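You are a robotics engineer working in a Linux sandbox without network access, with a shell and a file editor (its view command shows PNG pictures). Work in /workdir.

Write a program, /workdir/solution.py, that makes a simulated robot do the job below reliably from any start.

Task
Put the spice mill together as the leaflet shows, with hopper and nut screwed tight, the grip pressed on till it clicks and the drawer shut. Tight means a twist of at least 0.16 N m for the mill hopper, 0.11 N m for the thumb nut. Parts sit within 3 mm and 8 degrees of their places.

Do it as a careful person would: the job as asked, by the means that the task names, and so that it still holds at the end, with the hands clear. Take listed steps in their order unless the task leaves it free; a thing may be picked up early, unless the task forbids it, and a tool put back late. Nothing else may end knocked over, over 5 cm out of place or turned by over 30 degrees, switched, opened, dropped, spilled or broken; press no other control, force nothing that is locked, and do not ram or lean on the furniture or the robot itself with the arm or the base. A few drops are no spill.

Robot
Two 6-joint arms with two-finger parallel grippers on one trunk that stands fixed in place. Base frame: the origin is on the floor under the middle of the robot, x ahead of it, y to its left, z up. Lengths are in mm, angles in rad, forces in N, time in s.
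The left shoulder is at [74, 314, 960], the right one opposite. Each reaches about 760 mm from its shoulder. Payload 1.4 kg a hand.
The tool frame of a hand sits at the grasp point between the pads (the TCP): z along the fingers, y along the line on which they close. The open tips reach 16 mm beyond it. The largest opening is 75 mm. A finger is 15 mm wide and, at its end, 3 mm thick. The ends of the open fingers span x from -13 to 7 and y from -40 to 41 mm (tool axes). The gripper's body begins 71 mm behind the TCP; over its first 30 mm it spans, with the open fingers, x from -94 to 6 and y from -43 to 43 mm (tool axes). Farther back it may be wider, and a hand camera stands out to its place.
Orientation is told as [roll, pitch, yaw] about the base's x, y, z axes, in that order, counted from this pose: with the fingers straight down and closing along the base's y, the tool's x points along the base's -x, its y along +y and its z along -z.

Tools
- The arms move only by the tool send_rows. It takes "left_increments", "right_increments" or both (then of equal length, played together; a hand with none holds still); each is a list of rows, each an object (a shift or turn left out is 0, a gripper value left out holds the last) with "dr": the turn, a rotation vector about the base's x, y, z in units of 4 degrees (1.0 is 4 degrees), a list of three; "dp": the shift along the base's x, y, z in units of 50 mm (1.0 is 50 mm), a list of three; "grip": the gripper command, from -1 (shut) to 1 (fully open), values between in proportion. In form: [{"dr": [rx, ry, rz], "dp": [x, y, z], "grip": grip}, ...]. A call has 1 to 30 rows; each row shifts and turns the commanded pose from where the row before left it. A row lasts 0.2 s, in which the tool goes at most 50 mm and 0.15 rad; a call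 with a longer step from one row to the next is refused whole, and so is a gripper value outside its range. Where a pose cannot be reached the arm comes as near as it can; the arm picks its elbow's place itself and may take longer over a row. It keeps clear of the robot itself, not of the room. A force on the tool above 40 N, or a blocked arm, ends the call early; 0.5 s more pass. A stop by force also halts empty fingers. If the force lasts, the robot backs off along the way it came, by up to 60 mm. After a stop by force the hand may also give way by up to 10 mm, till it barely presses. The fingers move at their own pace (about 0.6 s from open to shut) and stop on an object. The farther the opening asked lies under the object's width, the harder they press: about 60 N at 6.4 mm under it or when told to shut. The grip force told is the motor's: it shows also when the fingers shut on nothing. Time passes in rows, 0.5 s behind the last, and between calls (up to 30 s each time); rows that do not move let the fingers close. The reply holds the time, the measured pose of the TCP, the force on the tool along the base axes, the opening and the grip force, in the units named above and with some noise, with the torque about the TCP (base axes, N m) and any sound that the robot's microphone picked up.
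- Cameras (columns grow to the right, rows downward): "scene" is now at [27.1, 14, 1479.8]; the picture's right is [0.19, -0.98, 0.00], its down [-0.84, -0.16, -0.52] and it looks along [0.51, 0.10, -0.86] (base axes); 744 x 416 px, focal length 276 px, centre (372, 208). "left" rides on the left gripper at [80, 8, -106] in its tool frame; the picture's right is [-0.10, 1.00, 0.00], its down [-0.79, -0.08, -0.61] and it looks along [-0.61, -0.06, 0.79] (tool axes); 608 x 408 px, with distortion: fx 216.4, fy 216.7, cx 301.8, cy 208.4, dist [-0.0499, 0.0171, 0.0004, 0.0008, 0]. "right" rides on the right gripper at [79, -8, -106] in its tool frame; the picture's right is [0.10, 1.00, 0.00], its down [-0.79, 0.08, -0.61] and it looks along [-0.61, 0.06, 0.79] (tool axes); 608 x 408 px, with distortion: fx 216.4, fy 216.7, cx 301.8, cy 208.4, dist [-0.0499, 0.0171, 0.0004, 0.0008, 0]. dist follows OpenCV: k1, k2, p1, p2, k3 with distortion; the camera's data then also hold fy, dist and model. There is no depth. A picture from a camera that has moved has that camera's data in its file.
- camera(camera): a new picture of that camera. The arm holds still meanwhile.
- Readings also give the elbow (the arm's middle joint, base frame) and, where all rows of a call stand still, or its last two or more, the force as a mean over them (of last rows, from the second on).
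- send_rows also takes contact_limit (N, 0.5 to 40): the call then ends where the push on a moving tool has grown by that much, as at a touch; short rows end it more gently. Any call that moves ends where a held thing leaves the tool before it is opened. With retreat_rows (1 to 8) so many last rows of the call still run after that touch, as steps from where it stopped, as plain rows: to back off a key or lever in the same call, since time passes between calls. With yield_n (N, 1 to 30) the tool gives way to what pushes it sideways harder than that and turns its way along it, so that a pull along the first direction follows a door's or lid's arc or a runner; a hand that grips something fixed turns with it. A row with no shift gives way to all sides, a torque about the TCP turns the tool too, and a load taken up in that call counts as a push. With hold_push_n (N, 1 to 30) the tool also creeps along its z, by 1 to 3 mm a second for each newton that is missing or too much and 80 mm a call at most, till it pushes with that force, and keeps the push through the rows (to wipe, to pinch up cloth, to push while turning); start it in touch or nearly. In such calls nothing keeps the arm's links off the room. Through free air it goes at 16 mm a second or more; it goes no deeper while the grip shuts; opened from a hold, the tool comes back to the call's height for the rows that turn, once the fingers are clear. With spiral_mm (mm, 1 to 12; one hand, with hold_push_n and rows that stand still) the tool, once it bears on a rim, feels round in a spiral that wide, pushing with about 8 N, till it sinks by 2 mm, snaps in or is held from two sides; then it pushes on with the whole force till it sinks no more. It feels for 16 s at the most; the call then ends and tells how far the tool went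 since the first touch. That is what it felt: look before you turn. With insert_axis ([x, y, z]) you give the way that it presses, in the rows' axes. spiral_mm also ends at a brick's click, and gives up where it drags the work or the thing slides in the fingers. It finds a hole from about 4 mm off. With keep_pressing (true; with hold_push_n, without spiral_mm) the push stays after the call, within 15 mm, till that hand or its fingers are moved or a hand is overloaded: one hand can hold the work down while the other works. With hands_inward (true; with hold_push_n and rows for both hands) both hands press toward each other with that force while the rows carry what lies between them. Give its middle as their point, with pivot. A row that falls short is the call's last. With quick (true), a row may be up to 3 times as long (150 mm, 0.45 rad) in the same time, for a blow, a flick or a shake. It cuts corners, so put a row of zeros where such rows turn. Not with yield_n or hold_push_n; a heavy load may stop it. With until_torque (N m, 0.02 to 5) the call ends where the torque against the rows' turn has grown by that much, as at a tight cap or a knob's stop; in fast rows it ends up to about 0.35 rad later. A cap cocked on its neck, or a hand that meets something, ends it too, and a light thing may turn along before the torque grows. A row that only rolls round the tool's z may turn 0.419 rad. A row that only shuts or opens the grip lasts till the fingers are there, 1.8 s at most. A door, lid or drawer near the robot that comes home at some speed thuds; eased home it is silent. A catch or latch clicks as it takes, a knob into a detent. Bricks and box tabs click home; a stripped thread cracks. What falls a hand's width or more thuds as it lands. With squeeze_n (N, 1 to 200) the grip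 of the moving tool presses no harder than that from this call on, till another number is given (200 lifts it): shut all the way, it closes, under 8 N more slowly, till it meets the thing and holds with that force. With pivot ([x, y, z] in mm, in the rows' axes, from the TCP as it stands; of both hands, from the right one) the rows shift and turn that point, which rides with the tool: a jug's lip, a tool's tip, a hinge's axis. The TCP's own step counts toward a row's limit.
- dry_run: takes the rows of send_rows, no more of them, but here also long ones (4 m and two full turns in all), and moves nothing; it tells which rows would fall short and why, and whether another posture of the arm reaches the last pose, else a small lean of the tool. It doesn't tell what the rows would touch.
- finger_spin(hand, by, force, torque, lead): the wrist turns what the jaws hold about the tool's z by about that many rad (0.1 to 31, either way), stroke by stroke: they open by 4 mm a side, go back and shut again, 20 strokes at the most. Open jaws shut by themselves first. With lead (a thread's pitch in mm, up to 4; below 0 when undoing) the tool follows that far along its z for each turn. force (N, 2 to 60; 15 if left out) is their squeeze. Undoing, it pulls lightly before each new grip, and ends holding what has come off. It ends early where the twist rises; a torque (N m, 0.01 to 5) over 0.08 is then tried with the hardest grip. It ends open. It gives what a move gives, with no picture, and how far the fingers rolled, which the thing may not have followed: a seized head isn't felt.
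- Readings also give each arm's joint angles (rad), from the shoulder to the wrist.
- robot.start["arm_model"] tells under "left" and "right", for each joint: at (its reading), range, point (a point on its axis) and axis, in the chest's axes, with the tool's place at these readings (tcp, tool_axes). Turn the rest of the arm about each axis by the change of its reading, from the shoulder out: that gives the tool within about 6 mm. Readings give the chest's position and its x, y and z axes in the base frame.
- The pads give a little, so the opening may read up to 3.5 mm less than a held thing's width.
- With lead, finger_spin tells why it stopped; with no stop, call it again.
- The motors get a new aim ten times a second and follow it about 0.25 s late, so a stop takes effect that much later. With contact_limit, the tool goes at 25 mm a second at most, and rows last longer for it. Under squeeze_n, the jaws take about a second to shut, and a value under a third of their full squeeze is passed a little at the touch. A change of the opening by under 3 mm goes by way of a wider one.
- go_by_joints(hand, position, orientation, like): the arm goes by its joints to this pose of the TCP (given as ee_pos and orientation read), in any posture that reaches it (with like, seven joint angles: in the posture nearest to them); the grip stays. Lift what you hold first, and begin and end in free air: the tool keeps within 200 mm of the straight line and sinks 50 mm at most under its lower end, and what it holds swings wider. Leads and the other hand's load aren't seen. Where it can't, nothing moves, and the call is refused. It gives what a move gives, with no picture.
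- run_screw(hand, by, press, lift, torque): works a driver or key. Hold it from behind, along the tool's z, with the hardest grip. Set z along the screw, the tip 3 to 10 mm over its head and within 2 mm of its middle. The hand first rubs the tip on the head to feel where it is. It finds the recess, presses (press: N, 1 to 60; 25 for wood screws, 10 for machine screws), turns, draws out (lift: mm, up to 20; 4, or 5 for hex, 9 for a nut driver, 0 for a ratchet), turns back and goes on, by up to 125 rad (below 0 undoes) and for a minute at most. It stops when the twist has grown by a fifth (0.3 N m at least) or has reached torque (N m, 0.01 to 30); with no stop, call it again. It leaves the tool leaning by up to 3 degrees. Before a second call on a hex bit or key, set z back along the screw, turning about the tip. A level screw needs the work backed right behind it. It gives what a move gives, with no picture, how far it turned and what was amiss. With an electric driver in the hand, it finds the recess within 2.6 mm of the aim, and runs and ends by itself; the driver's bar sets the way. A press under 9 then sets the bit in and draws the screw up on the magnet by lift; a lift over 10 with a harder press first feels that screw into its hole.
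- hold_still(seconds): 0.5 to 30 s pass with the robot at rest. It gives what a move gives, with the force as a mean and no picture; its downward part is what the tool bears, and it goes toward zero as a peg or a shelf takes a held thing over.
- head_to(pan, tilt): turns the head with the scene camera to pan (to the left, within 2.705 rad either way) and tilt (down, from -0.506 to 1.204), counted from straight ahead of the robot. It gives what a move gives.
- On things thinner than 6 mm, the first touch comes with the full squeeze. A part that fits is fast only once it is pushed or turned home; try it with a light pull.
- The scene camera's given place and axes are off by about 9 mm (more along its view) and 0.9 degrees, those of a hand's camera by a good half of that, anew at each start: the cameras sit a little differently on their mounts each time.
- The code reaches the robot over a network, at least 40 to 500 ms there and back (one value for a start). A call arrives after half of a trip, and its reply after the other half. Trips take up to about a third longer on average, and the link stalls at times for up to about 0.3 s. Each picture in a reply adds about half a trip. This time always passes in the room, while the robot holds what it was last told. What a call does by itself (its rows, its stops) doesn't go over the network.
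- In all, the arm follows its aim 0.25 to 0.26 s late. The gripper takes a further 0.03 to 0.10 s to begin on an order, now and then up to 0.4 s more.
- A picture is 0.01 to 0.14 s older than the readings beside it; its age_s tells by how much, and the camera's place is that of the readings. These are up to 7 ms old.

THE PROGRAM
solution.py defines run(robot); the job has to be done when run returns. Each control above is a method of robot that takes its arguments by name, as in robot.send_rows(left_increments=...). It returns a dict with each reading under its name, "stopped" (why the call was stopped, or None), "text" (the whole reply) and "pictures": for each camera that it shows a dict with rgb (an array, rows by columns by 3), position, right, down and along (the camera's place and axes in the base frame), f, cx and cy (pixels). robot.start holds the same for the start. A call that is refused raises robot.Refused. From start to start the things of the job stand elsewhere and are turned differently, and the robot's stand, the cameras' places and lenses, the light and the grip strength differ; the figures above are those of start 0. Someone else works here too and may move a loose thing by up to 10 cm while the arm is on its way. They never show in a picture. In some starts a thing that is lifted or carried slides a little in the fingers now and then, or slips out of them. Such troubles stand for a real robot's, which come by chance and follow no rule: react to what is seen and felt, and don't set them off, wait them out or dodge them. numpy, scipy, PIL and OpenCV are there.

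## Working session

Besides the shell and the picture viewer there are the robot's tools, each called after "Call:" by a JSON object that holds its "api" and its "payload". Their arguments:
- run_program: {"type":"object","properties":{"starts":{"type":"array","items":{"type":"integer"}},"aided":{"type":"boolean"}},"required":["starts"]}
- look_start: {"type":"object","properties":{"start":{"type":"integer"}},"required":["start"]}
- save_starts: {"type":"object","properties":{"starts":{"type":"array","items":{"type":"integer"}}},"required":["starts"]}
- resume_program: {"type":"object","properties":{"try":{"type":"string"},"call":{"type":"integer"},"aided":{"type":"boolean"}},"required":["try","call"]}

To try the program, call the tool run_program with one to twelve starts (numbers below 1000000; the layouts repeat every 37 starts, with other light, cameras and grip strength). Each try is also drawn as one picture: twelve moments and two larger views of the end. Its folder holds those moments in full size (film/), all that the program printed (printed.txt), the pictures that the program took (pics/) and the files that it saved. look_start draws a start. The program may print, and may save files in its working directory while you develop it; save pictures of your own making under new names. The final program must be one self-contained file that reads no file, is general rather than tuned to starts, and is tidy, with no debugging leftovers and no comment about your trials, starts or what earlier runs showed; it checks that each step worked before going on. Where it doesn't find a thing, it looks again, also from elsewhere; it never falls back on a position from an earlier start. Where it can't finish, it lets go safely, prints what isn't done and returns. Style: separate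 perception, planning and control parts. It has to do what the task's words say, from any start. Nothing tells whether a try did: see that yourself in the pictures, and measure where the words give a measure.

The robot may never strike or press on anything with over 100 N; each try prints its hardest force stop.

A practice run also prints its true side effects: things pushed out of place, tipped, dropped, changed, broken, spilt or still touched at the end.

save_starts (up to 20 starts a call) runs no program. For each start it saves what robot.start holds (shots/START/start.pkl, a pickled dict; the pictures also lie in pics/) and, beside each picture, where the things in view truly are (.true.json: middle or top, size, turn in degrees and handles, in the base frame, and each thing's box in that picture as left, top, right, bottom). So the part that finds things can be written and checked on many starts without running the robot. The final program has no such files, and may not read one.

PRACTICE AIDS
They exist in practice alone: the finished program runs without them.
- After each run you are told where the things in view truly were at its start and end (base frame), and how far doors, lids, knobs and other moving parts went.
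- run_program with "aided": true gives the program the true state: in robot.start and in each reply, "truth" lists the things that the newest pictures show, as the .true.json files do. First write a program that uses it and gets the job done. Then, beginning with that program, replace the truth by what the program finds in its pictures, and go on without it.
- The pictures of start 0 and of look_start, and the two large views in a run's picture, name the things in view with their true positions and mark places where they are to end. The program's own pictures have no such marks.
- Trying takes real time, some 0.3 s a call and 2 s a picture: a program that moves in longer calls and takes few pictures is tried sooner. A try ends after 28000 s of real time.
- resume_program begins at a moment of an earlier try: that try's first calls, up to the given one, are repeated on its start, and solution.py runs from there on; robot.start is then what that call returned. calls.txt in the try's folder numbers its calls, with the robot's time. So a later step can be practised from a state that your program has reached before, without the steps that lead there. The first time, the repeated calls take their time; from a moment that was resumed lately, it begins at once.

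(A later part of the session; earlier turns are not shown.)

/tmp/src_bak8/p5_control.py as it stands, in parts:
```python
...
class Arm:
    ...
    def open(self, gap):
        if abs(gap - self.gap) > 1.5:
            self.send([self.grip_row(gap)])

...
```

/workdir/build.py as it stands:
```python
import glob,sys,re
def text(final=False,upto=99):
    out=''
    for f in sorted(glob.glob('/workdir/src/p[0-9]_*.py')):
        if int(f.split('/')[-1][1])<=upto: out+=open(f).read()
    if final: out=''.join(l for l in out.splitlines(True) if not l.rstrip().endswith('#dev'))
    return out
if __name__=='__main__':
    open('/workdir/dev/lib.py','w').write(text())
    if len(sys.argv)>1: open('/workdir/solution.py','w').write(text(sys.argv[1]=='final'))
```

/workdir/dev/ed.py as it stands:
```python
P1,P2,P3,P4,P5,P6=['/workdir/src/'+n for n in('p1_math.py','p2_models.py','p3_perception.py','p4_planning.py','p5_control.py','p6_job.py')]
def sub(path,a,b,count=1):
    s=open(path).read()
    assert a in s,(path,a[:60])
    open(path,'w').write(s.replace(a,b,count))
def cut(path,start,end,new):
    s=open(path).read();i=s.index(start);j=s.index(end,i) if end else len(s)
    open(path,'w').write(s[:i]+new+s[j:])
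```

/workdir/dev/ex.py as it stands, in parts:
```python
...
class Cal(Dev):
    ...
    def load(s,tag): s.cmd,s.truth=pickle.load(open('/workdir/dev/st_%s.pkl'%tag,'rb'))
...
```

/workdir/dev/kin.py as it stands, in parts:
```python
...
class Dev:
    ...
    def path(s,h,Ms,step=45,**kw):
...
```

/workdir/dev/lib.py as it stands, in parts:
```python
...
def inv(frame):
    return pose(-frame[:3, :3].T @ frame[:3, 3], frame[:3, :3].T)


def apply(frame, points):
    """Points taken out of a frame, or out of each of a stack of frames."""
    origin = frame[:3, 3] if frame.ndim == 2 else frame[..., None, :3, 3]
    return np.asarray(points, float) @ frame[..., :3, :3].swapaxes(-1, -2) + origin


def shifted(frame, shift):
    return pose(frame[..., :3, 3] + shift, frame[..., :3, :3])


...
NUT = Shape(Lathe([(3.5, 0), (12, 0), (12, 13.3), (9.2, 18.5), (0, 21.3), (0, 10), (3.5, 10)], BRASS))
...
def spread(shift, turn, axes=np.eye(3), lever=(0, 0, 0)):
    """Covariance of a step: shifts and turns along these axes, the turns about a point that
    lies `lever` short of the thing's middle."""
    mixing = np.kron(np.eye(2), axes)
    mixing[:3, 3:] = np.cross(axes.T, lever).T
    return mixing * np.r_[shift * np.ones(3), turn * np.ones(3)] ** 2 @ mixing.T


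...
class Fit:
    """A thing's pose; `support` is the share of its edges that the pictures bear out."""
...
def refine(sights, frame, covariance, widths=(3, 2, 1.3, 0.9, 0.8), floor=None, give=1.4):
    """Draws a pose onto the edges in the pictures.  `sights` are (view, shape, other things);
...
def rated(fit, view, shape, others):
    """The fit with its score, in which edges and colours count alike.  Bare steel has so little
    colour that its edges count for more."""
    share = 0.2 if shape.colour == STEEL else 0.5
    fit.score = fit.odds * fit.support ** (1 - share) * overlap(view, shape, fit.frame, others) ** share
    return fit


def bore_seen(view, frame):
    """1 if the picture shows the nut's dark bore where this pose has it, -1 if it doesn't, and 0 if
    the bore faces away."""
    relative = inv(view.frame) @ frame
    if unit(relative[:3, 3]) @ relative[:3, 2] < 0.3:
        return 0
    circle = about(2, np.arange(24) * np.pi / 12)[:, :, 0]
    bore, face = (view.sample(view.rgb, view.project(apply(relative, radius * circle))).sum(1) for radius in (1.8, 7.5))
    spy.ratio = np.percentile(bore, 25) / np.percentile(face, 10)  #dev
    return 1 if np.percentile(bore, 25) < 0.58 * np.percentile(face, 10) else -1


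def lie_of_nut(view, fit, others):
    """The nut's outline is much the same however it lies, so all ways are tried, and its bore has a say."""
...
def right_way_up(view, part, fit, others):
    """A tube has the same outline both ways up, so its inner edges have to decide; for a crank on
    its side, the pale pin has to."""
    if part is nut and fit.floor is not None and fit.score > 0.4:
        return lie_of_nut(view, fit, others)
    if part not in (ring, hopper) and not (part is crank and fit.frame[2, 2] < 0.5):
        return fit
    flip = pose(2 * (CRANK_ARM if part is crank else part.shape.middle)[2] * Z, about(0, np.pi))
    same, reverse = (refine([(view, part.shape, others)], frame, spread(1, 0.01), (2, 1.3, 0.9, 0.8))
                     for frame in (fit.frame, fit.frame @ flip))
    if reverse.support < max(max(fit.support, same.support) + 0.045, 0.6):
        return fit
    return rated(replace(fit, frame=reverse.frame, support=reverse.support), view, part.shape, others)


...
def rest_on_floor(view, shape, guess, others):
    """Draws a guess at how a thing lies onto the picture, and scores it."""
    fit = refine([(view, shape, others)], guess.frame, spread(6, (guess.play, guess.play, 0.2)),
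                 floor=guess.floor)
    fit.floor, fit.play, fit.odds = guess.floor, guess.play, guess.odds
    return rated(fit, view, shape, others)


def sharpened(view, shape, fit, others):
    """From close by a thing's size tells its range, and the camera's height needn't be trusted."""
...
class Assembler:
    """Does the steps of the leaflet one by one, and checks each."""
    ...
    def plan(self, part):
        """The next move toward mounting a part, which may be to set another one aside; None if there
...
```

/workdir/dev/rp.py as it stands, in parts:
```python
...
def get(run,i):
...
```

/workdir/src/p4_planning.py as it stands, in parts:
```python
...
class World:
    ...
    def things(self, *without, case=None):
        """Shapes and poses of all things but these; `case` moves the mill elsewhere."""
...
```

```bash
cd /workdir && python3 - <<'E'
import sys; sys.path.insert(0,'dev')
from ed import *
sub(P3,'''    spy.ratio = np.percentile(bore, 25) / np.percentile(face, 10)  #dev
''','')
sub(P3,'''    its side, the pale pin has to."""
    if part is nut and fit.floor is not None and fit.score > 0.4:
        return lie_of_nut(view, fit, others)
    if part not in (ring, hopper) and not (part is crank and fit.frame[2, 2] < 0.5):
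''','''    its side, the pale pin has to, and for the nut its bore."""
    if part is nut and fit.floor is not None and fit.score > 0.4:
        return lie_of_nut(view, fit, others)
    if part not in (ring, hopper, nut) and not (part is crank and fit.frame[2, 2] < 0.5):
''')
sub(P3,'''    if reverse.support < max(max(fit.support, same.support) + 0.045, 0.6):
        return fit
''','''    better = reverse.support > max(fit.support, same.support) + 0.045
    if reverse.support < 0.6 or not (bore_seen(view, reverse.frame) > 0 if part is nut else better):
        return fit
''')
E
python3 build.py; cd dev; cat > t_nut4.py <<'E'
from rp import *
rows=pickle.load(open('nutrows.pkl','rb'));n=0
for r in [r for r in rows if r[2]=='held']:
    v,W,d=get(r[0],r[1]);others=W.things()
    a=[a for a in d['arms'].values() if a['part']=='thumb nut']
    if not a: continue
    a=a[0];F=a['pose']@inv(a['grasp'])
    fit=rated(refine([(v,NUT,others)],F,spread(2.5,0.02)),v,NUT,others)
    new=right_way_up(v,nut,fit,others);n+=1
    if (new is not fit)!=(r[3]>150): print('WRONG',r,fit.support)
print(n)
E
cat > t_nut5.py <<'E'
from t_drop import *
import rp
class FakeMover:
    def spaces(self,*wo): return spaces(self.W,*wo)
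rng=np.random.default_rng(0)
for run,i in (('037_start313',54),('041_start387',66)):
  for trial in range(4):
    v,W,d=rp.get(run,i);others=W.things(nut)
    fit=right_way_up(v,nut,sharpened(v,NUT,rest_on_floor(v,NUT,W.loose[nut],others),others),others)
    if trial: fit.frame=shifted(fit.frame,np.r_[rng.uniform(-8,8,2),0])
    W.loose[nut]=fit
    j=Assembler.__new__(Assembler);j.world=W;j.mover=FakeMover();j.mover.W=W;o='';t=time.time()
    for k in range(6):
        m=j.plan(nut)
        if m is None: o+=' NONE';break
        T=m.start@m.grasp.frame
        o+='\n    %s %s %s pitch %.0f>%.0f cost %.1f to %s tilt %.0f'%(m.part.name,m.arm,'mount' if m.mounts else 'aside',np.degrees(np.arctan2(-T[2,0],-T[2,2])),np.degrees(m.grasp.pitch),m.cost,m.end[:3,3].round(),np.degrees(np.arccos(m.end[2,2])))
        if m.mounts: break
        W.loose[m.part]=Fit(m.end,floor=752)
    print(run,apply(fit.frame,NUT.middle).round(),'%.1fs'%(time.time()-t),o,flush=True)
E
export OMP_NUM_THREADS=1; python3 t_nut4.py > o1.txt 2>&1 & python3 t_nut5.py; wait; cat o1.txt; sed -n '/^def plan_move/,/^def /p' ../src/p4_planning.py
```

```text
037_start313 [ 466. -148.  753.] 2.9s 
    thumb nut left aside pitch 45>-135 cost 10.8 to [314. 487. 766.] tilt 101
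    thumb nut left mount pitch -41>60 cost 5.6 to [449. 215. 922.] tilt 0
037_start313 [ 468. -152.  753.] 2.9s 
    thumb nut left aside pitch 44>-135 cost 10.8 to [314. 487. 766.] tilt 101
    thumb nut left mount pitch -41>60 cost 5.6 to [449. 215. 922.] tilt 0
037_start313 [ 459. -156.  753.] 3.0s 
    thumb nut left aside pitch 45>-135 cost 10.8 to [314. 487. 766.] tilt 101
    thumb nut left mount pitch -41>60 cost 5.6 to [449. 215. 922.] tilt 0
037_start313 [ 471. -142.  753.] 3.1s 
    thumb nut left aside pitch 45>-135 cost 10.9 to [314. 487. 766.] tilt 101
    thumb nut left mount pitch -41>60 cost 5.6 to [449. 215. 922.] tilt 0
041_start387 [ 464. -152.  752.] 3.8s 
    thumb nut right aside pitch -29>150 cost 11.2 to [477. -68. 766.] tilt 101
    thumb nut right aside pitch 19>120 cost 6.7 to [390. -37. 764.] tilt 90
    thumb nut left mount pitch -30>60 cost 3.4 to [447. 212. 922.] tilt 0
041_start387 [ 466. -149.  752.] 3.4s 
    thumb nut right aside pitch -29>150 cost 11.2 to [477. -68. 766.] tilt 101
    thumb nut right aside pitch 19>120 cost 6.7 to [390. -37. 764.] tilt 90
    thumb nut left mount pitch -30>60 cost 3.4 to [447. 212. 922.] tilt 0
041_start387 [ 465. -145.  752.] 3.1s 
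    thumb nut right aside pitch -29>150 cost 11.1 to [477. -68. 766.] tilt 101
    thumb nut right aside pitch 19>120 cost 6.7 to [390. -37. 764.] tilt 90
    thumb nut left mount pitch -30>60 cost 3.4 to [447. 212. 922.] tilt 0
041_start387 [ 469. -160.  752.] 3.0s 
    thumb nut right aside pitch -29>150 cost 11.2 to [477. -68. 766.] tilt 101
    thumb nut right aside pitch 19>120 cost 6.7 to [390. -37. 764.] tilt 90
    thumb nut left mount pitch -30>60 cost 3.4 to [447. 212. 922.] tilt 0
WRONG ('037_start313', 61, 'held', 175) 0.6736516398496531
324
def plan_move(spaces, world, part, lift, mount_spaces=None, avoid=(), spare=9.0):
    """The first move on the easiest way to mount a part, putting it down in between if need be.
    Without `mount_spaces` the part is only to be set aside, clear of `avoid`."""
    grasps = grasps_of(part, spare)
    starts = variants(part, canonical(part, on_floor(part, world.loose[part])))
    picks = {arm: pick_costs(space, grasps, starts, (0, 15, lift), 0.75) for arm, space in spaces.items()}
    goals = {arm: mount_costs(space, world, part, grasps) for arm, space in (mount_spaces or {}).items()}

    def best(onward, mounts):
        moves = []
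        for arm, (costs, ends) in onward.items():
            totals = picks[arm].min(1) + costs
            index = totals.argmin()
            moves.append(Move(part, arm, grasps[index], starts[picks[arm][index].argmin()],
                              ends[index], mounts, totals[index]))
        return moves

    moves = best(goals, True)
    if min((move.cost for move in moves), default=np.inf) > REGRASP_COST + 2.5:
        rolls = rest_rolls(part, starts[0])
        rests = variants(part, rest_poses(world, part, rolls, avoid)) if rolls else []
        if len(rests):
            moves += best(via_rests(spaces, grasps, rests, goals, starts[0]), False)
    move = min(moves, key=lambda move: move.cost, default=None)
    return move if move and np.isfinite(move.cost) else None


def via_rests(spaces, grasps, rests, goals, start):
```

```bash
cd /workdir && python3 - <<'E'
import glob,re,os
from collections import defaultdict
D=defaultdict(list);N=defaultdict(int)
for d in sorted(glob.glob('runs/0[34]*')):
    run,s=d.split('/')[1].split('_start');s=int(s)
    if int(run)<35 or int(run)==43: continue
    N[s%37]+=1
    t=open(d+'/printed.txt').read() if os.path.exists(d+'/printed.txt') else ''
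    for l in t.splitlines():
        if ('Trying again' in l or 'Not fin' in l) and 'injected' not in l and 'development' not in l: D[s%37].append('%s/%d %s'%(run,s,l.replace('Trying again: ','')[:70]))
    if os.path.exists(d+'/log.txt'):
        L=open(d+'/log.txt').read().splitlines()
        for i,l in enumerate(L):
            if 'thud' in l and not any('INJECTED' in x for x in L[max(0,i-3):i+3]): D[s%37].append('%s/%d THUD %s'%(run,s,l[2:20]))
for k in range(37):
    print(k,'(%d tries)'%N[k]);[print('     ',x) for x in D[k]]
E
```

```text
0 (3 tries)
      035/222 the cover slipped out of the fingers.
      035/222 THUD  448s c228 #39 STO
      038/333 the hopper slipped out of the fingers.
      038/333 the crank doesn't go down to its seat.
1 (3 tries)
      036/260 a pose is out of reach.
2 (3 tries)
      036/261 a pose is out of reach.
      036/261 a pose is out of reach.
      042/1038 the drawer slipped out of the fingers.
3 (4 tries)
      036/262 the thumb nut doesn't get to the mill.
      036/262 the thumb nut doesn't get to the mill.
      036/262 the thumb nut doesn't get to the mill.
      041/373 the thumb nut slipped out of the fingers.
      042/1039 the left arm stopped: stopped in row 5 (left hand): the force on the t
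4 (3 tries)
      038/337 the drawer slipped out of the fingers.
      042/1040 the crank slipped out of the fingers.
      042/1040 there is no way to take the crank where it seems to lie.
      042/1040 there is no way to take the crank where it seems to lie.
      042/1040 there is no way to take the crank where it seems to lie.
      042/1040 there is no way to take the crank where it seems to lie.
      042/1040 there is no way to take the crank where it seems to lie.
      042/1040 there is no way to take the crank where it seems to lie.
      042/1040 there is no way to take the crank where it seems to lie.
      042/1040 Not finished: too many setbacks. Not done: crank, thumb nut, grip.
5 (3 tries)
      042/1041 the drawer slipped out of the fingers.
6 (3 tries)
      036/265 the crank is not on its seat.
      036/265 the crank doesn't get to the mill.
      036/265 the crank doesn't get to the mill.
7 (3 tries)
      035/229 the fingers met something on their way down.
      038/340 the cover slipped out of the fingers.
      042/1043 the fingers met something on their way down.
8 (4 tries)
      041/378 something is in the right hand's way.
      041/378 something is in the right hand's way.
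      041/378 the crank slipped out of the fingers.
9 (3 tries)
      040/342 the drawer slipped out of the fingers.
10 (3 tries)
11 (4 tries)
      041/381 the fingers shut to 0.0 mm on the collar.
12 (2 tries)
      037/308 the fingers shut to 0.0 mm on the ring burr.
13 (2 tries)
      037/309 the fingers shut to 0.0 mm on the thumb nut.
14 (3 tries)
15 (2 tries)
16 (2 tries)
      037/312 the hopper is the wrong way up.
      044/1052 the thumb nut slipped out of the fingers.
17 (3 tries)
      037/313 the crank slipped out of the fingers.
      037/313 the fingers shut to 4.0 mm on the thumb nut.
      037/313 THUD  755s c360 #66 STO
      041/387 the left arm stopped: stopped in row 3 (left hand): the force on the t
      041/387 the hopper slipped out of the fingers.
      041/387 the left arm stopped: stopped in row 3 (left hand): the force on the t
      041/387 the thumb nut slipped out of the fingers.
      044/1053 the fingers shut to 3.8 mm on the thumb nut.
18 (2 tries)
      037/314 the hopper slipped out of the fingers.
      037/314 the thumb nut slipped out of the fingers.
19 (4 tries)
      035/241 the thumb nut slipped out of the fingers.
      035/241 THUD  594s c294 #51 STO
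      040/352 the cover slipped out of the fingers.
      040/352 the fingers met something on their way down.
      040/352 the fingers met something on their way down.
      040/352 THUD  519s c214 #38 STO
20 (1 tries)
21 (2 tries)
      039/1020 the hopper slipped out of the fingers.
      039/1020 the cover slipped out of the fingers.
22 (4 tries)
      037/318 the fingers met something on their way down.
      039/1021 the fingers met something on their way down.
      040/1021 the ring burr slipped out of the fingers.
23 (2 tries)
      037/319 the crank slipped out of the fingers.
      037/319 the crank is not to be found.
      037/319 the crank is not to be found.
      037/319 the crank is not to be found.
      037/319 the crank is not to be found.
      037/319 the crank is not to be found.
24 (2 tries)
25 (3 tries)
      035/247 the right arm stopped: stopped in row 3 (right hand): the held thing l
26 (5 tries)
      035/248 the fingers shut to 0.0 mm on the thumb nut.
      035/248 the fingers shut to 0.0 mm on the thumb nut.
      035/248 the fingers shut to 4.2 mm on the thumb nut.
      035/248 the fingers shut to 3.9 mm on the thumb nut.
      035/248 the fingers shut to 3.9 mm on the thumb nut.
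      036/285 Not finished: no way to bring the grip to the mill. Not done: grip.
      039/1025 the fingers met something on their way down.
      040/1025 the fingers met something on their way down.
      041/396 the grip slipped out of the fingers.
      041/396 the cover slipped out of the fingers.
27 (2 tries)
28 (2 tries)
29 (4 tries)
      039/1028 the fingers met something on their way down.
      040/1028 the fingers met something on their way down.
30 (2 tries)
      039/1029 the drawer slipped out of the fingers.
31 (3 tries)
      038/327 the fingers shut to 0.0 mm on the cover.
      038/327 a pose is out of reach.
      038/327 Not finished: no place to put the crank down. Not done: crank, thumb n
32 (2 tries)
      035/254 the hopper slipped out of the fingers.
33 (3 tries)
34 (4 tries)
      035/256 the fingers shut to 0.0 mm on the thumb nut.
      035/256 the fingers shut to 4.2 mm on the thumb nut.
      035/256 the fingers shut to 3.8 mm on the thumb nut.
      035/256 the fingers shut to 0.0 mm on the thumb nut.
      035/256 the fingers shut to 3.8 mm on the thumb nut.
      035/256 THUD  603s c324 #56 STO
      036/293 the hopper slipped out of the fingers.
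      042/1033 the drawer slipped out of the fingers.
35 (5 tries)
      035/257 the fingers shut to 0.0 mm on the thumb nut.
      035/257 the fingers shut to 3.8 mm on the thumb nut.
      035/257 the fingers shut to 3.8 mm on the thumb nut.
      035/257 the fingers shut to 3.8 mm on the thumb nut.
      035/257 the fingers shut to 3.8 mm on the thumb nut.
      035/257 THUD  664s c298 #50 STO
      040/368 there is no way to take the collar where it seems to lie.
      040/368 there is no way to take the collar where it seems to lie.
      040/368 there is no way to take the collar where it seems to lie.
      040/368 there is no way to take the collar where it seems to lie.
      040/368 there is no way to take the collar where it seems to lie.
      040/368 there is no way to take the collar where it seems to lie.
      041/405 the fingers met something on their way down.
      042/1034 the cover slipped out of the fingers.
36 (3 tries)
      040/369 the grip slipped out of the fingers.
```

```bash
cd /workdir && python3 build.py final && python3 dev/names.py | grep -v "unused local"; grep -c -E "spy|#dev" solution.py; python3 -c "import solution; print('ok')"; cp solution.py /tmp/final_045.py; rm -rf /tmp/src_bak13; cp -r src /tmp/src_bak13; diff /tmp/final_044.py solution.py; python3 -c "print([s%37 for s in (1090,1127,1164,1201,1059,1096,1067,1104,1056,1057,1058,1060)])"
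```

```text
stored, never read set()
lines 2926 longest 120
0
ok
823a824,845
> def bore_seen(view, frame):
>     """1 if the picture shows the nut's dark bore where this pose has it, -1 if it doesn't, and 0 if
>     the bore faces away."""
>     relative = inv(view.frame) @ frame
>     if unit(relative[:3, 3]) @ relative[:3, 2] < 0.3:
>         return 0
>     circle = about(2, np.arange(24) * np.pi / 12)[:, :, 0]
>     bore, face = (view.sample(view.rgb, view.project(apply(relative, radius * circle))).sum(1) for radius in (1.8, 7.5))
>     return 1 if np.percentile(bore, 25) < 0.58 * np.percentile(face, 10) else -1
> 
> 
> def lie_of_nut(view, fit, others):
>     """The nut's outline is much the same however it lies, so all ways are tried, and its bore has a say."""
>     middle, fits = apply(fit.frame, NUT.middle), [fit]
>     for rotation in (np.eye(3), about(0, HEAD), *about(2, np.arange(12) * np.pi / 6) @ about(0, SIDE)):
>         guess = Fit(pose(middle - rotation @ NUT.middle, rotation), floor=fit.floor,
>                     play=0.004 if rotation[2, 2] > 0.9 else 0.04)
>         fits.append(sharpened(view, NUT, guess, others))
>     return max(fits, key=lambda fit: fit.score / fit.odds
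>                * (1 + 0.1 * bore_seen(view, fit.frame) + 0.01 * fit.frame[2, 2]))
> 
> 
826,827c848,851
<     its side, the pale pin has to."""
<     if part not in (ring, hopper) and not (part is crank and fit.frame[2, 2] < 0.5):
---
>     its side, the pale pin has to, and for the nut its bore."""
>     if part is nut and fit.floor is not None and fit.score > 0.4:
>         return lie_of_nut(view, fit, others)
>     if part not in (ring, hopper, nut) and not (part is crank and fit.frame[2, 2] < 0.5):
832c856,857
<     if reverse.support < max(max(fit.support, same.support) + 0.045, 0.6):
---
>     better = reverse.support > max(fit.support, same.support) + 0.045
>     if reverse.support < 0.6 or not (bore_seen(view, reverse.frame) > 0 if part is nut else better):
[17, 17, 17, 17, 23, 23, 31, 31, 20, 21, 22, 24]
```

Call:
{"api": "run_program", "payload": {"starts": [1090,1127,1164,1201,1059,1096,1067,1104,1056,1057,1058,1060], "aided": false}}

```text
start 1090: the program ran to its end; ended at 1126 s after 505 calls; force stops 0; side effects: none; picture: runs/045_start1090/film.png
truly, at the start (base frame, mm): spice mill case middle [438.0, 207.0, 796.0], turned -90.0 degrees; spice drawer middle [316.0, 59.0, 774.0], turned -173.0 degrees; burr spindle middle [483.0, 367.0, 814.0], turned -90.0 degrees; hopper cover middle [276.0, 446.0, 762.0], turned -92.0 degrees; thrust collar middle [261.0, 139.0, 757.0], turned 38.0 degrees; mill crank middle [527.0, 26.0, 766.0], turned 125.0 degrees; mill hopper middle [390.0, 520.0, 777.0], turned -135.0 degrees; thumb nut middle [458.0, -149.0, 750.0], turned 5.0 degrees; crank grip middle [292.0, 256.0, 771.0], turned -63.0 degrees; pastry board middle [393.0, 207.0, 753.0], turned -90.0 degrees; mill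 leaflet middle [703.0, 227.0, 873.0], turned -89.0 degrees
truly, at the end (base frame, mm): spice mill case middle [439.0, 208.0, 796.0], turned -91.0 degrees; spice drawer middle [422.0, 208.0, 786.0], turned -91.0 degrees; hopper cover middle [444.0, 207.0, 885.0], turned -164.0 degrees; thrust collar middle [444.0, 206.0, 901.0], turned 104.0 degrees; mill crank middle [444.0, 171.0, 921.0], turned -91.0 degrees; mill hopper middle [444.0, 208.0, 854.0], turned 177.0 degrees; thumb nut middle [444.0, 205.0, 933.0], turned -154.0 degrees; crank grip middle [443.0, 135.0, 937.0], turned -71.0 degrees; pastry board middle [393.0, 207.0, 753.0], turned -90.0 degrees
Trying again: the crank slipped out of the fingers.
The spice mill is put together.

start 1127: the program ran to its end; ended at 1113 s after 509 calls; force stops 0; side effects: none; picture: runs/045_start1127/film.png
truly, at the start (base frame, mm): spice mill case middle [438.0, 207.0, 796.0], turned -90.0 degrees; spice drawer middle [316.0, 59.0, 774.0], turned -173.0 degrees; ring burr middle [522.0, 475.0, 764.0], turned 151.0 degrees; burr spindle middle [483.0, 367.0, 814.0], turned -90.0 degrees; hopper cover middle [276.0, 446.0, 762.0], turned -92.0 degrees; thrust collar middle [261.0, 139.0, 757.0], turned 38.0 degrees; mill crank middle [527.0, 26.0, 766.0], turned 125.0 degrees; mill hopper middle [390.0, 520.0, 777.0], turned -135.0 degrees; thumb nut middle [458.0, -149.0, 750.0], turned 5.0 degrees; crank grip middle [292.0, 256.0, 771.0], turned -63.0 degrees; pastry board middle [393.0, 207.0, 753.0], turned -90.0 degrees
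truly, at the end (base frame, mm): spice mill case middle [438.0, 207.0, 796.0], turned -90.0 degrees; spice drawer middle [421.0, 208.0, 786.0], turned -90.0 degrees; hopper cover middle [443.0, 206.0, 885.0], turned -156.0 degrees; thrust collar middle [443.0, 206.0, 901.0], turned 125.0 degrees; mill crank middle [444.0, 171.0, 921.0], turned -89.0 degrees; mill hopper middle [443.0, 207.0, 854.0], turned 171.0 degrees; thumb nut middle [444.0, 205.0, 933.0], turned -45.0 degrees; crank grip middle [444.0, 135.0, 936.0], turned -78.0 degrees; pastry board middle [393.0, 207.0, 753.0], turned -90.0 degrees
The spice mill is put together.

start 1164: the program ran to its end; ended at 1241 s after 464 calls; force stops 0; side effects: none; picture: runs/045_start1164/film.png
truly, at the start (base frame, mm): spice mill case middle [438.0, 207.0, 796.0], turned -90.0 degrees; spice drawer middle [316.0, 59.0, 774.0], turned -173.0 degrees; ring burr middle [522.0, 475.0, 764.0], turned 151.0 degrees; burr spindle middle [483.0, 367.0, 814.0], turned -90.0 degrees; hopper cover middle [276.0, 446.0, 762.0], turned -92.0 degrees; thrust collar middle [261.0, 139.0, 757.0], turned 38.0 degrees; mill crank middle [527.0, 26.0, 766.0], turned 125.0 degrees; mill hopper middle [390.0, 520.0, 777.0], turned -135.0 degrees; thumb nut middle [458.0, -149.0, 750.0], turned 5.0 degrees; crank grip middle [292.0, 256.0, 771.0], turned -63.0 degrees; pastry board middle [393.0, 207.0, 753.0], turned -90.0 degrees
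truly, at the end (base frame, mm): spice mill case middle [438.0, 207.0, 796.0], turned -90.0 degrees; spice drawer middle [421.0, 208.0, 786.0], turned -90.0 degrees; hopper cover middle [444.0, 206.0, 885.0], turned -162.0 degrees; thrust collar middle [444.0, 206.0, 901.0], turned 127.0 degrees; mill crank middle [445.0, 170.0, 921.0], turned -89.0 degrees; mill hopper middle [443.0, 207.0, 854.0], turned 175.0 degrees; thumb nut middle [444.0, 205.0, 933.0], turned 154.0 degrees; crank grip middle [445.0, 135.0, 937.0], turned -65.0 degrees; pastry board middle [393.0, 207.0, 753.0], turned -90.0 degrees
The spice mill is put together.

start 1201: the program ran to its end; ended at 1084 s after 484 calls; force stops 0; side effects: none; picture: runs/045_start1201/film.png
truly, at the start (base frame, mm): spice mill case middle [438.0, 207.0, 796.0], turned -90.0 degrees; spice drawer middle [316.0, 59.0, 774.0], turned -173.0 degrees; ring burr middle [522.0, 475.0, 764.0], turned 151.0 degrees; burr spindle middle [483.0, 367.0, 814.0], turned -90.0 degrees; hopper cover middle [276.0, 446.0, 762.0], turned -92.0 degrees; thrust collar middle [261.0, 139.0, 757.0], turned 38.0 degrees; mill crank middle [527.0, 26.0, 766.0], turned 125.0 degrees; mill hopper middle [390.0, 520.0, 777.0], turned -135.0 degrees; thumb nut middle [458.0, -149.0, 750.0], turned 5.0 degrees; crank grip middle [292.0, 256.0, 771.0], turned -63.0 degrees; pastry board middle [393.0, 207.0, 753.0], turned -90.0 degrees; mill leaflet middle [703.0, 227.0, 873.0], turned -89.0 degrees
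truly, at the end (base frame, mm): spice mill case middle [439.0, 207.0, 796.0], turned -90.0 degrees; spice drawer middle [421.0, 207.0, 786.0], turned -90.0 degrees; hopper cover middle [444.0, 206.0, 885.0], turned 179.0 degrees; thrust collar middle [444.0, 205.0, 901.0], turned 135.0 degrees; mill crank middle [444.0, 170.0, 921.0], turned -90.0 degrees; mill hopper middle [444.0, 207.0, 854.0], turned 178.0 degrees; thumb nut middle [444.0, 204.0, 933.0], turned -10.0 degrees; crank grip middle [444.0, 134.0, 936.0], turned -49.0 degrees; pastry board middle [393.0, 207.0, 753.0], turned -90.0 degrees
The spice mill is put together.

start 1059: the program ran to its end; ended at 1204 s after 515 calls; force stops 0; side effects: none; picture: runs/045_start1059/film.png
truly, at the start (base frame, mm): spice mill case middle [469.0, 173.0, 796.0], turned -90.0 degrees; spice drawer middle [346.0, -51.0, 774.0], turned 14.0 degrees; ring burr middle [434.0, 437.0, 764.0], turned -110.0 degrees; burr spindle middle [514.0, 333.0, 814.0], turned -90.0 degrees; hopper cover middle [586.0, 479.0, 762.0], turned -119.0 degrees; thrust collar middle [286.0, 278.0, 757.0], turned -17.0 degrees; mill crank middle [533.0, -137.0, 766.0], turned 135.0 degrees; mill hopper middle [301.0, 483.0, 777.0], turned 64.0 degrees; thumb nut middle [432.0, -172.0, 751.0], turned -179.0 degrees; crank grip middle [327.0, -169.0, 759.0], turned -10.0 degrees; pastry board middle [424.0, 173.0, 753.0], turned -90.0 degrees
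truly, at the end (base frame, mm): spice mill case middle [470.0, 172.0, 796.0], turned -90.0 degrees; spice drawer middle [453.0, 172.0, 786.0], turned -90.0 degrees; hopper cover middle [475.0, 171.0, 885.0], turned -147.0 degrees; thrust collar middle [475.0, 171.0, 901.0], turned 27.0 degrees; mill crank middle [475.0, 135.0, 921.0], turned -90.0 degrees; mill hopper middle [475.0, 172.0, 854.0], turned -12.0 degrees; thumb nut middle [475.0, 170.0, 933.0], turned 171.0 degrees; crank grip middle [476.0, 99.0, 936.0], turned 3.0 degrees
Trying again: the hopper slipped out of the fingers.
The spice mill is put together.

start 1096: the program ran to its end; ended at 1091 s after 491 calls; force stops 0; side effects: none; picture: runs/045_start1096/film.png
truly, at the start (base frame, mm): spice mill case middle [469.0, 173.0, 796.0], turned -90.0 degrees; spice drawer middle [346.0, -51.0, 774.0], turned 14.0 degrees; ring burr middle [434.0, 437.0, 764.0], turned -110.0 degrees; burr spindle middle [514.0, 333.0, 814.0], turned -90.0 degrees; hopper cover middle [586.0, 479.0, 762.0], turned -119.0 degrees; thrust collar middle [286.0, 278.0, 757.0], turned -17.0 degrees; mill crank middle [533.0, -137.0, 766.0], turned 135.0 degrees; mill hopper middle [301.0, 483.0, 777.0], turned 64.0 degrees; thumb nut middle [432.0, -172.0, 751.0], turned -179.0 degrees; crank grip middle [327.0, -169.0, 759.0], turned -10.0 degrees; pastry board middle [424.0, 173.0, 753.0], turned -90.0 degrees
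truly, at the end (base frame, mm): spice mill case middle [478.0, 172.0, 796.0], turned -91.0 degrees; spice drawer middle [460.0, 172.0, 786.0], turned -91.0 degrees; hopper cover middle [483.0, 171.0, 885.0], turned -158.0 degrees; thrust collar middle [483.0, 171.0, 901.0], turned 22.0 degrees; mill crank middle [482.0, 135.0, 921.0], turned -90.0 degrees; mill hopper middle [483.0, 172.0, 854.0], turned -1.0 degrees; thumb nut middle [483.0, 169.0, 933.0], turned 171.0 degrees; crank grip middle [482.0, 99.0, 936.0], turned 9.0 degrees
The spice mill is put together.

start 1067: the program ran to its end; ended at 1123 s after 499 calls; force stops 0; side effects: none; picture: runs/045_start1067/film.png
truly, at the start (base frame, mm): spice mill case middle [505.0, 137.0, 796.0], turned -90.0 degrees; spice drawer middle [558.0, -64.0, 774.0], turned -165.0 degrees; ring burr middle [552.0, 487.0, 752.0], turned 16.0 degrees; burr spindle middle [550.0, 297.0, 814.0], turned -90.0 degrees; hopper cover middle [394.0, 292.0, 762.0], turned -18.0 degrees; thrust collar middle [383.0, 471.0, 754.0], turned -178.0 degrees; mill crank middle [350.0, -195.0, 763.0], turned 144.0 degrees; mill hopper middle [472.0, 414.0, 777.0], turned -134.0 degrees; thumb nut middle [422.0, -211.0, 751.0], turned -33.0 degrees; crank grip middle [522.0, -165.0, 771.0], turned -24.0 degrees; pastry board middle [460.0, 137.0, 753.0], turned -90.0 degrees
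truly, at the end (base frame, mm): spice mill case middle [505.0, 137.0, 796.0], turned -90.0 degrees; spice drawer middle [487.0, 138.0, 786.0], turned -90.0 degrees; hopper cover middle [510.0, 136.0, 885.0], turned -27.0 degrees; thrust collar middle [509.0, 136.0, 901.0], turned 153.0 degrees; mill crank middle [502.0, 101.0, 921.0], turned -103.0 degrees; mill hopper middle [510.0, 137.0, 854.0], turned -160.0 degrees; thumb nut middle [509.0, 135.0, 933.0], turned -76.0 degrees; crank grip middle [493.0, 66.0, 936.0], turned -57.0 degrees
The spice mill is put together.

start 1104: the program ran to its end; ended at 1212 s after 467 calls; force stops 0; side effects: none; picture: runs/045_start1104/film.png
truly, at the start (base frame, mm): spice mill case middle [505.0, 137.0, 796.0], turned -90.0 degrees; spice drawer middle [558.0, -65.0, 774.0], turned -165.0 degrees; ring burr middle [552.0, 487.0, 752.0], turned 16.0 degrees; burr spindle middle [550.0, 297.0, 814.0], turned -90.0 degrees; hopper cover middle [394.0, 292.0, 762.0], turned -18.0 degrees; thrust collar middle [383.0, 471.0, 754.0], turned -178.0 degrees; mill crank middle [350.0, -195.0, 763.0], turned 144.0 degrees; mill hopper middle [472.0, 414.0, 777.0], turned -134.0 degrees; thumb nut middle [422.0, -211.0, 751.0], turned -33.0 degrees; crank grip middle [522.0, -165.0, 771.0], turned -24.0 degrees; pastry board middle [460.0, 137.0, 753.0], turned -90.0 degrees
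truly, at the end (base frame, mm): spice mill case middle [506.0, 137.0, 796.0], turned -90.0 degrees; spice drawer middle [488.0, 137.0, 786.0], turned -90.0 degrees; burr spindle middle [511.0, 137.0, 877.0], turned -99.0 degrees; hopper cover middle [511.0, 137.0, 885.0], turned -32.0 degrees; thrust collar middle [511.0, 137.0, 901.0], turned 148.0 degrees; mill crank middle [511.0, 102.0, 922.0], turned -91.0 degrees; mill hopper middle [511.0, 137.0, 854.0], turned -167.0 degrees; thumb nut middle [511.0, 136.0, 933.0], turned -27.0 degrees; crank grip middle [510.0, 66.0, 937.0], turned 25.0 degrees
The spice mill is put together.

start 1056: the program ran to its end; ended at 1046 s after 529 calls; force stops 0; side effects: none; picture: runs/045_start1056/film.png
truly, at the start (base frame, mm): spice mill case middle [505.0, -4.0, 796.0], turned -90.0 degrees; spice drawer middle [389.0, -347.0, 771.0], turned 145.0 degrees; ring burr middle [394.0, 301.0, 764.0], turned 173.0 degrees; burr spindle middle [550.0, 156.0, 814.0], turned -90.0 degrees; hopper cover middle [336.0, 104.0, 762.0], turned -157.0 degrees; thrust collar middle [374.0, -88.0, 757.0], turned -177.0 degrees; mill crank middle [532.0, -302.0, 766.0], turned 73.0 degrees; mill hopper middle [636.0, 305.0, 772.0], turned -133.0 degrees; thumb nut middle [472.0, -259.0, 762.0], turned -87.0 degrees; crank grip middle [309.0, -29.0, 771.0], turned -9.0 degrees; pastry board middle [460.0, -4.0, 753.0], turned -90.0 degrees
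truly, at the end (base frame, mm): spice mill case middle [505.0, -4.0, 796.0], turned -90.0 degrees; spice drawer middle [487.0, -4.0, 786.0], turned -90.0 degrees; hopper cover middle [510.0, -5.0, 885.0], turned -170.0 degrees; thrust collar middle [510.0, -5.0, 901.0], turned -145.0 degrees; mill crank middle [510.0, -41.0, 921.0], turned -90.0 degrees; mill hopper middle [510.0, -4.0, 854.0], turned 100.0 degrees; thumb nut middle [510.0, -7.0, 933.0], turned -153.0 degrees; crank grip middle [510.0, -77.0, 936.0], turned 26.0 degrees
The spice mill is put together.

start 1057: the program ran to its end; ended at 922 s after 447 calls; force stops 0; side effects: none; picture: runs/045_start1057/film.png
truly, at the start (base frame, mm): spice mill case middle [505.0, 137.0, 796.0], turned -90.0 degrees; spice drawer middle [438.0, -52.0, 774.0], turned 47.0 degrees; ring burr middle [619.0, 390.0, 764.0], turned -11.0 degrees; burr spindle middle [550.0, 297.0, 814.0], turned -90.0 degrees; hopper cover middle [359.0, 241.0, 762.0], turned -173.0 degrees; thrust collar middle [463.0, 505.0, 746.0], turned 37.0 degrees; mill crank middle [416.0, -207.0, 762.0], turned -96.0 degrees; mill hopper middle [512.0, 379.0, 777.0], turned 155.0 degrees; thumb nut middle [379.0, 82.0, 762.0], turned 45.0 degrees; crank grip middle [539.0, -134.0, 771.0], turned 27.0 degrees; pastry board middle [460.0, 137.0, 753.0], turned -90.0 degrees
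truly, at the end (base frame, mm): spice mill case middle [505.0, 137.0, 796.0], turned -90.0 degrees; spice drawer middle [487.0, 137.0, 786.0], turned -90.0 degrees; hopper cover middle [510.0, 136.0, 885.0], turned -162.0 degrees; thrust collar middle [510.0, 136.0, 901.0], turned -2.0 degrees; mill crank middle [511.0, 101.0, 921.0], turned -89.0 degrees; mill hopper middle [510.0, 137.0, 854.0], turned 129.0 degrees; thumb nut middle [510.0, 135.0, 933.0], turned -62.0 degrees; crank grip middle [511.0, 65.0, 937.0], turned -19.0 degrees
The spice mill is put together.

start 1058: the program ran to its end; ended at 1117 s after 441 calls; force stops 0; side effects: none; picture: runs/045_start1058/film.png
truly, at the start (base frame, mm): spice mill case middle [434.0, 66.0, 796.0], turned -90.0 degrees; spice drawer middle [327.0, -43.0, 774.0], turned -124.0 degrees; ring burr middle [506.0, 384.0, 764.0], turned -38.0 degrees; burr spindle middle [479.0, 226.0, 814.0], turned -90.0 degrees; hopper cover middle [369.0, 216.0, 762.0], turned -90.0 degrees; thrust collar middle [272.0, 206.0, 757.0], turned -46.0 degrees; mill crank middle [504.0, -148.0, 766.0], turned 71.0 degrees; mill hopper middle [385.0, 398.0, 774.0], turned -24.0 degrees; thumb nut middle [397.0, -240.0, 762.0], turned -72.0 degrees; crank grip middle [412.0, -143.0, 771.0], turned 115.0 degrees; pastry board middle [389.0, 66.0, 753.0], turned -90.0 degrees; mill leaflet middle [702.0, 70.0, 873.0], turned -89.0 degrees
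truly, at the end (base frame, mm): spice mill case middle [434.0, 66.0, 796.0], turned -90.0 degrees; spice drawer middle [416.0, 66.0, 786.0], turned -89.0 degrees; burr spindle middle [440.0, 65.0, 877.0], turned -98.0 degrees; hopper cover middle [440.0, 65.0, 885.0], turned -99.0 degrees; thrust collar middle [440.0, 65.0, 901.0], turned -70.0 degrees; mill crank middle [440.0, 29.0, 921.0], turned -90.0 degrees; mill hopper middle [439.0, 66.0, 854.0], turned -145.0 degrees; thumb nut middle [440.0, 63.0, 933.0], turned -153.0 degrees; crank grip middle [440.0, -7.0, 936.0], turned 180.0 degrees
The spice mill is put together.

start 1060: the program ran to its end; ended at 1088 s after 452 calls; force stops 0; side effects: none; picture: runs/045_start1060/film.png
truly, at the start (base frame, mm): spice mill case middle [505.0, 66.0, 796.0], turned -90.0 degrees; spice drawer middle [384.0, -96.0, 774.0], turned 154.0 degrees; ring burr middle [332.0, 187.0, 764.0], turned 57.0 degrees; burr spindle middle [550.0, 226.0, 814.0], turned -90.0 degrees; hopper cover middle [364.0, 274.0, 762.0], turned -132.0 degrees; thrust collar middle [638.0, 329.0, 753.0], turned 21.0 degrees; mill crank middle [518.0, -270.0, 754.0], turned -9.0 degrees; mill hopper middle [445.0, 358.0, 777.0], turned 57.0 degrees; thumb nut middle [315.0, 29.0, 762.0], turned -77.0 degrees; crank grip middle [602.0, -172.0, 771.0], turned -57.0 degrees; pastry board middle [460.0, 66.0, 753.0], turned -90.0 degrees
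truly, at the end (base frame, mm): spice mill case middle [506.0, 66.0, 796.0], turned -90.0 degrees; spice drawer middle [488.0, 65.0, 786.0], turned -90.0 degrees; burr spindle middle [511.0, 65.0, 877.0], turned 173.0 degrees; hopper cover middle [510.0, 65.0, 885.0], turned -145.0 degrees; thrust collar middle [510.0, 65.0, 901.0], turned 5.0 degrees; mill crank middle [511.0, 30.0, 921.0], turned -89.0 degrees; mill hopper middle [511.0, 66.0, 854.0], turned 14.0 degrees; thumb nut middle [510.0, 64.0, 933.0], turned 171.0 degrees; crank grip middle [511.0, -6.0, 936.0], turned 3.0 degrees
The spice mill is put together.
```

```bash
cd /workdir; cmp solution.py /tmp/final_045.py && echo same; ls | head -50; ls runs 2>/dev/null | tail -20; ls tries 2>/dev/null | tail
```

```text
same
build.py
dev
k0.py
mont.py
pics
runs
shots
solution.py
src
start0
tab.py
tab2.py
v
044_start1048
044_start1049
044_start1050
044_start1051
044_start1052
044_start1053
044_start1054
044_start1055
045_start1056
045_start1057
045_start1058
045_start1059
045_start1060
045_start1067
045_start1090
045_start1096
045_start1104
045_start1127
045_start1164
045_start1201
```

```bash
cd /workdir; cat dev/mon.py; grep -n "def point_crank" -A75 src/p6_job.py
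```

```text
import sys,glob,cv2,numpy as np
run,a,b,cols,size=sys.argv[1],int(sys.argv[2]),int(sys.argv[3]),int(sys.argv[4]),int(sys.argv[5])
fs=[f for f in sorted(glob.glob(f'/workdir/runs/{run}/pics/*.png'))]
ims=[]
for f in fs:
    n=f.split('/')[-1]
    if a<=int(n.split('_')[0])<=b and ('scene' not in n or len(sys.argv)>6):
        im=cv2.resize(cv2.imread(f),(size,size*2//3),interpolation=cv2.INTER_AREA);cv2.putText(im,n[:-4],(3,13),0,0.45,(0,255,255),1);ims.append(im)
while len(ims)%cols: ims.append(np.zeros_like(ims[0]))
cv2.imwrite('/workdir/v/a.png',np.vstack([np.hstack(ims[i:i+cols]) for i in range(0,len(ims),cols)]))
918:    def point_crank(self):
919-        """Takes new holds on the grip for as long as the crank points elsewhere than on the leaflet."""
920-        world, mover = self.world, self.mover
921-        for _ in range(4):
922-            name, grasp = plan_swing(mover.spaces(crank, grip), world) if abs(world.crank_turn) > 0.1 else (None, None)
923-            if name is None:
924-                return
925-            spy.log("SWING %s p%.0f from %.0f" % (name, np.degrees(grasp.pitch), np.degrees(world.crank_turn)))  #dev
926-            arm = self.body.arms[name]
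927-            mover.park(self.body.other(arm))
928-            mover.set_gap(arm, 50)
929-            mover.travel(arm, shifted(world.case @ world.seat(grip) @ grasp.frame, HOVER * Z))
930-            planned, case = world.crank_turn, self.observer.look_at_crank(arm)
931-            if abs(wrap(world.crank_turn - planned)) < 0.2:
932-                self.pinch(arm, grip, case @ world.seat(grip), grasp)
933-                self.swing_crank(arm)
934-                arm.release()
935-                mover.rise(arm, HOVER)
936-
937-    def verify(self, view, part):
938-        """Checks in a picture that a part sits on its seat; if not, it counts as loose or lost."""
939-        world, observer = self.world, self.observer
940-        case = observer.sight_mill(view)
941-        fit = observer.sight_mounted(view, case, part)
942-        spy.verified(world, part, fit, (fit.frame - world.seat(part))[:3, 3], angle_between(fit.frame[:3, 2], Z))  #dev
943-        if observer.sight_crank(view, case) if part is crank else self.is_seated(part, fit):
944-            return
945-        fit = observer.look_on_mill(part)
946-        spy.verified(world, part, fit, (fit.frame - world.seat(part))[:3, 3], angle_between(fit.frame[:3, 2], Z))  #dev
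947-        if not self.is_seated(part, fit):
948-            del world.mounted[part]
949-            if fit.score > part.clear - 0.13:
950-                world.loose[part] = Fit(world.case @ fit.frame, play=0.05)
951-            raise Setback(f"the {part.name} is not on its seat")
952-
953-    def is_seated(self, part, fit):
954-        """A faint sighting shows that a part is there, but only a clear one how high it sits."""
955-        too_high = (fit.frame - self.world.seat(part))[2, 3] > 3.7
956-        return fit.score > part.clear - 0.22 and not (too_high and fit.score > FOUND)
957-
958-    def inspect(self):
959-        """A last look at the drawer, which is shut again if it has crept out."""
960-        world, observer = self.world, self.observer
961-        front = apply(world.case @ drawer.seat, KNOB[0].point)
962-        arm = min(self.body.arms.values(), key=lambda arm: abs(unit(front - arm.kin.base) @ world.case[:3, 1] - 0.3))
963-        for view in observer.look_at(front, 220, 0, [arm]):
964-            fit = observer.sight_mounted(view, observer.sight_mill(view), drawer)
965-            out = (drawer.seat - fit.frame)[1, 3]
966-            spy.log("INSPECT drawer %.2f out %.1f" % (fit.score, out))  #dev
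967-            if fit.score > 0.4 and out > 4:
968-                world.mounted[drawer] = shifted(drawer.seat, -out * Y)
969-                self.shut_drawer()
970-
971-    def stand_clear(self):
972-        """Empties the hands and takes them away from the things."""
973-        try:
974-            self.free_hands()
975-        except (Setback, Impasse):
976-            pass
977-        for arm in self.body.arms.values():
978-            try:
979-                self.mover.park(arm)
980-            except Setback:
981-                self.mover.rise(arm, 60)
982-
983-
984-def run(robot):
985-    assembler = Assembler(robot)
986-    try:
987-        assembler.assemble()
988-        print("The spice mill is put together.")
989-    except (Impasse, Setback, robot.Refused) as reason:
990-        missing = ", ".join(part.name for part in PARTS if part not in assembler.done)
991-        print(f"Not finished: {reason}. Not done: {missing or 'shutting the drawer'}.")
992-    assembler.stand_clear()
993-    spy.end(assembler)  #dev
```

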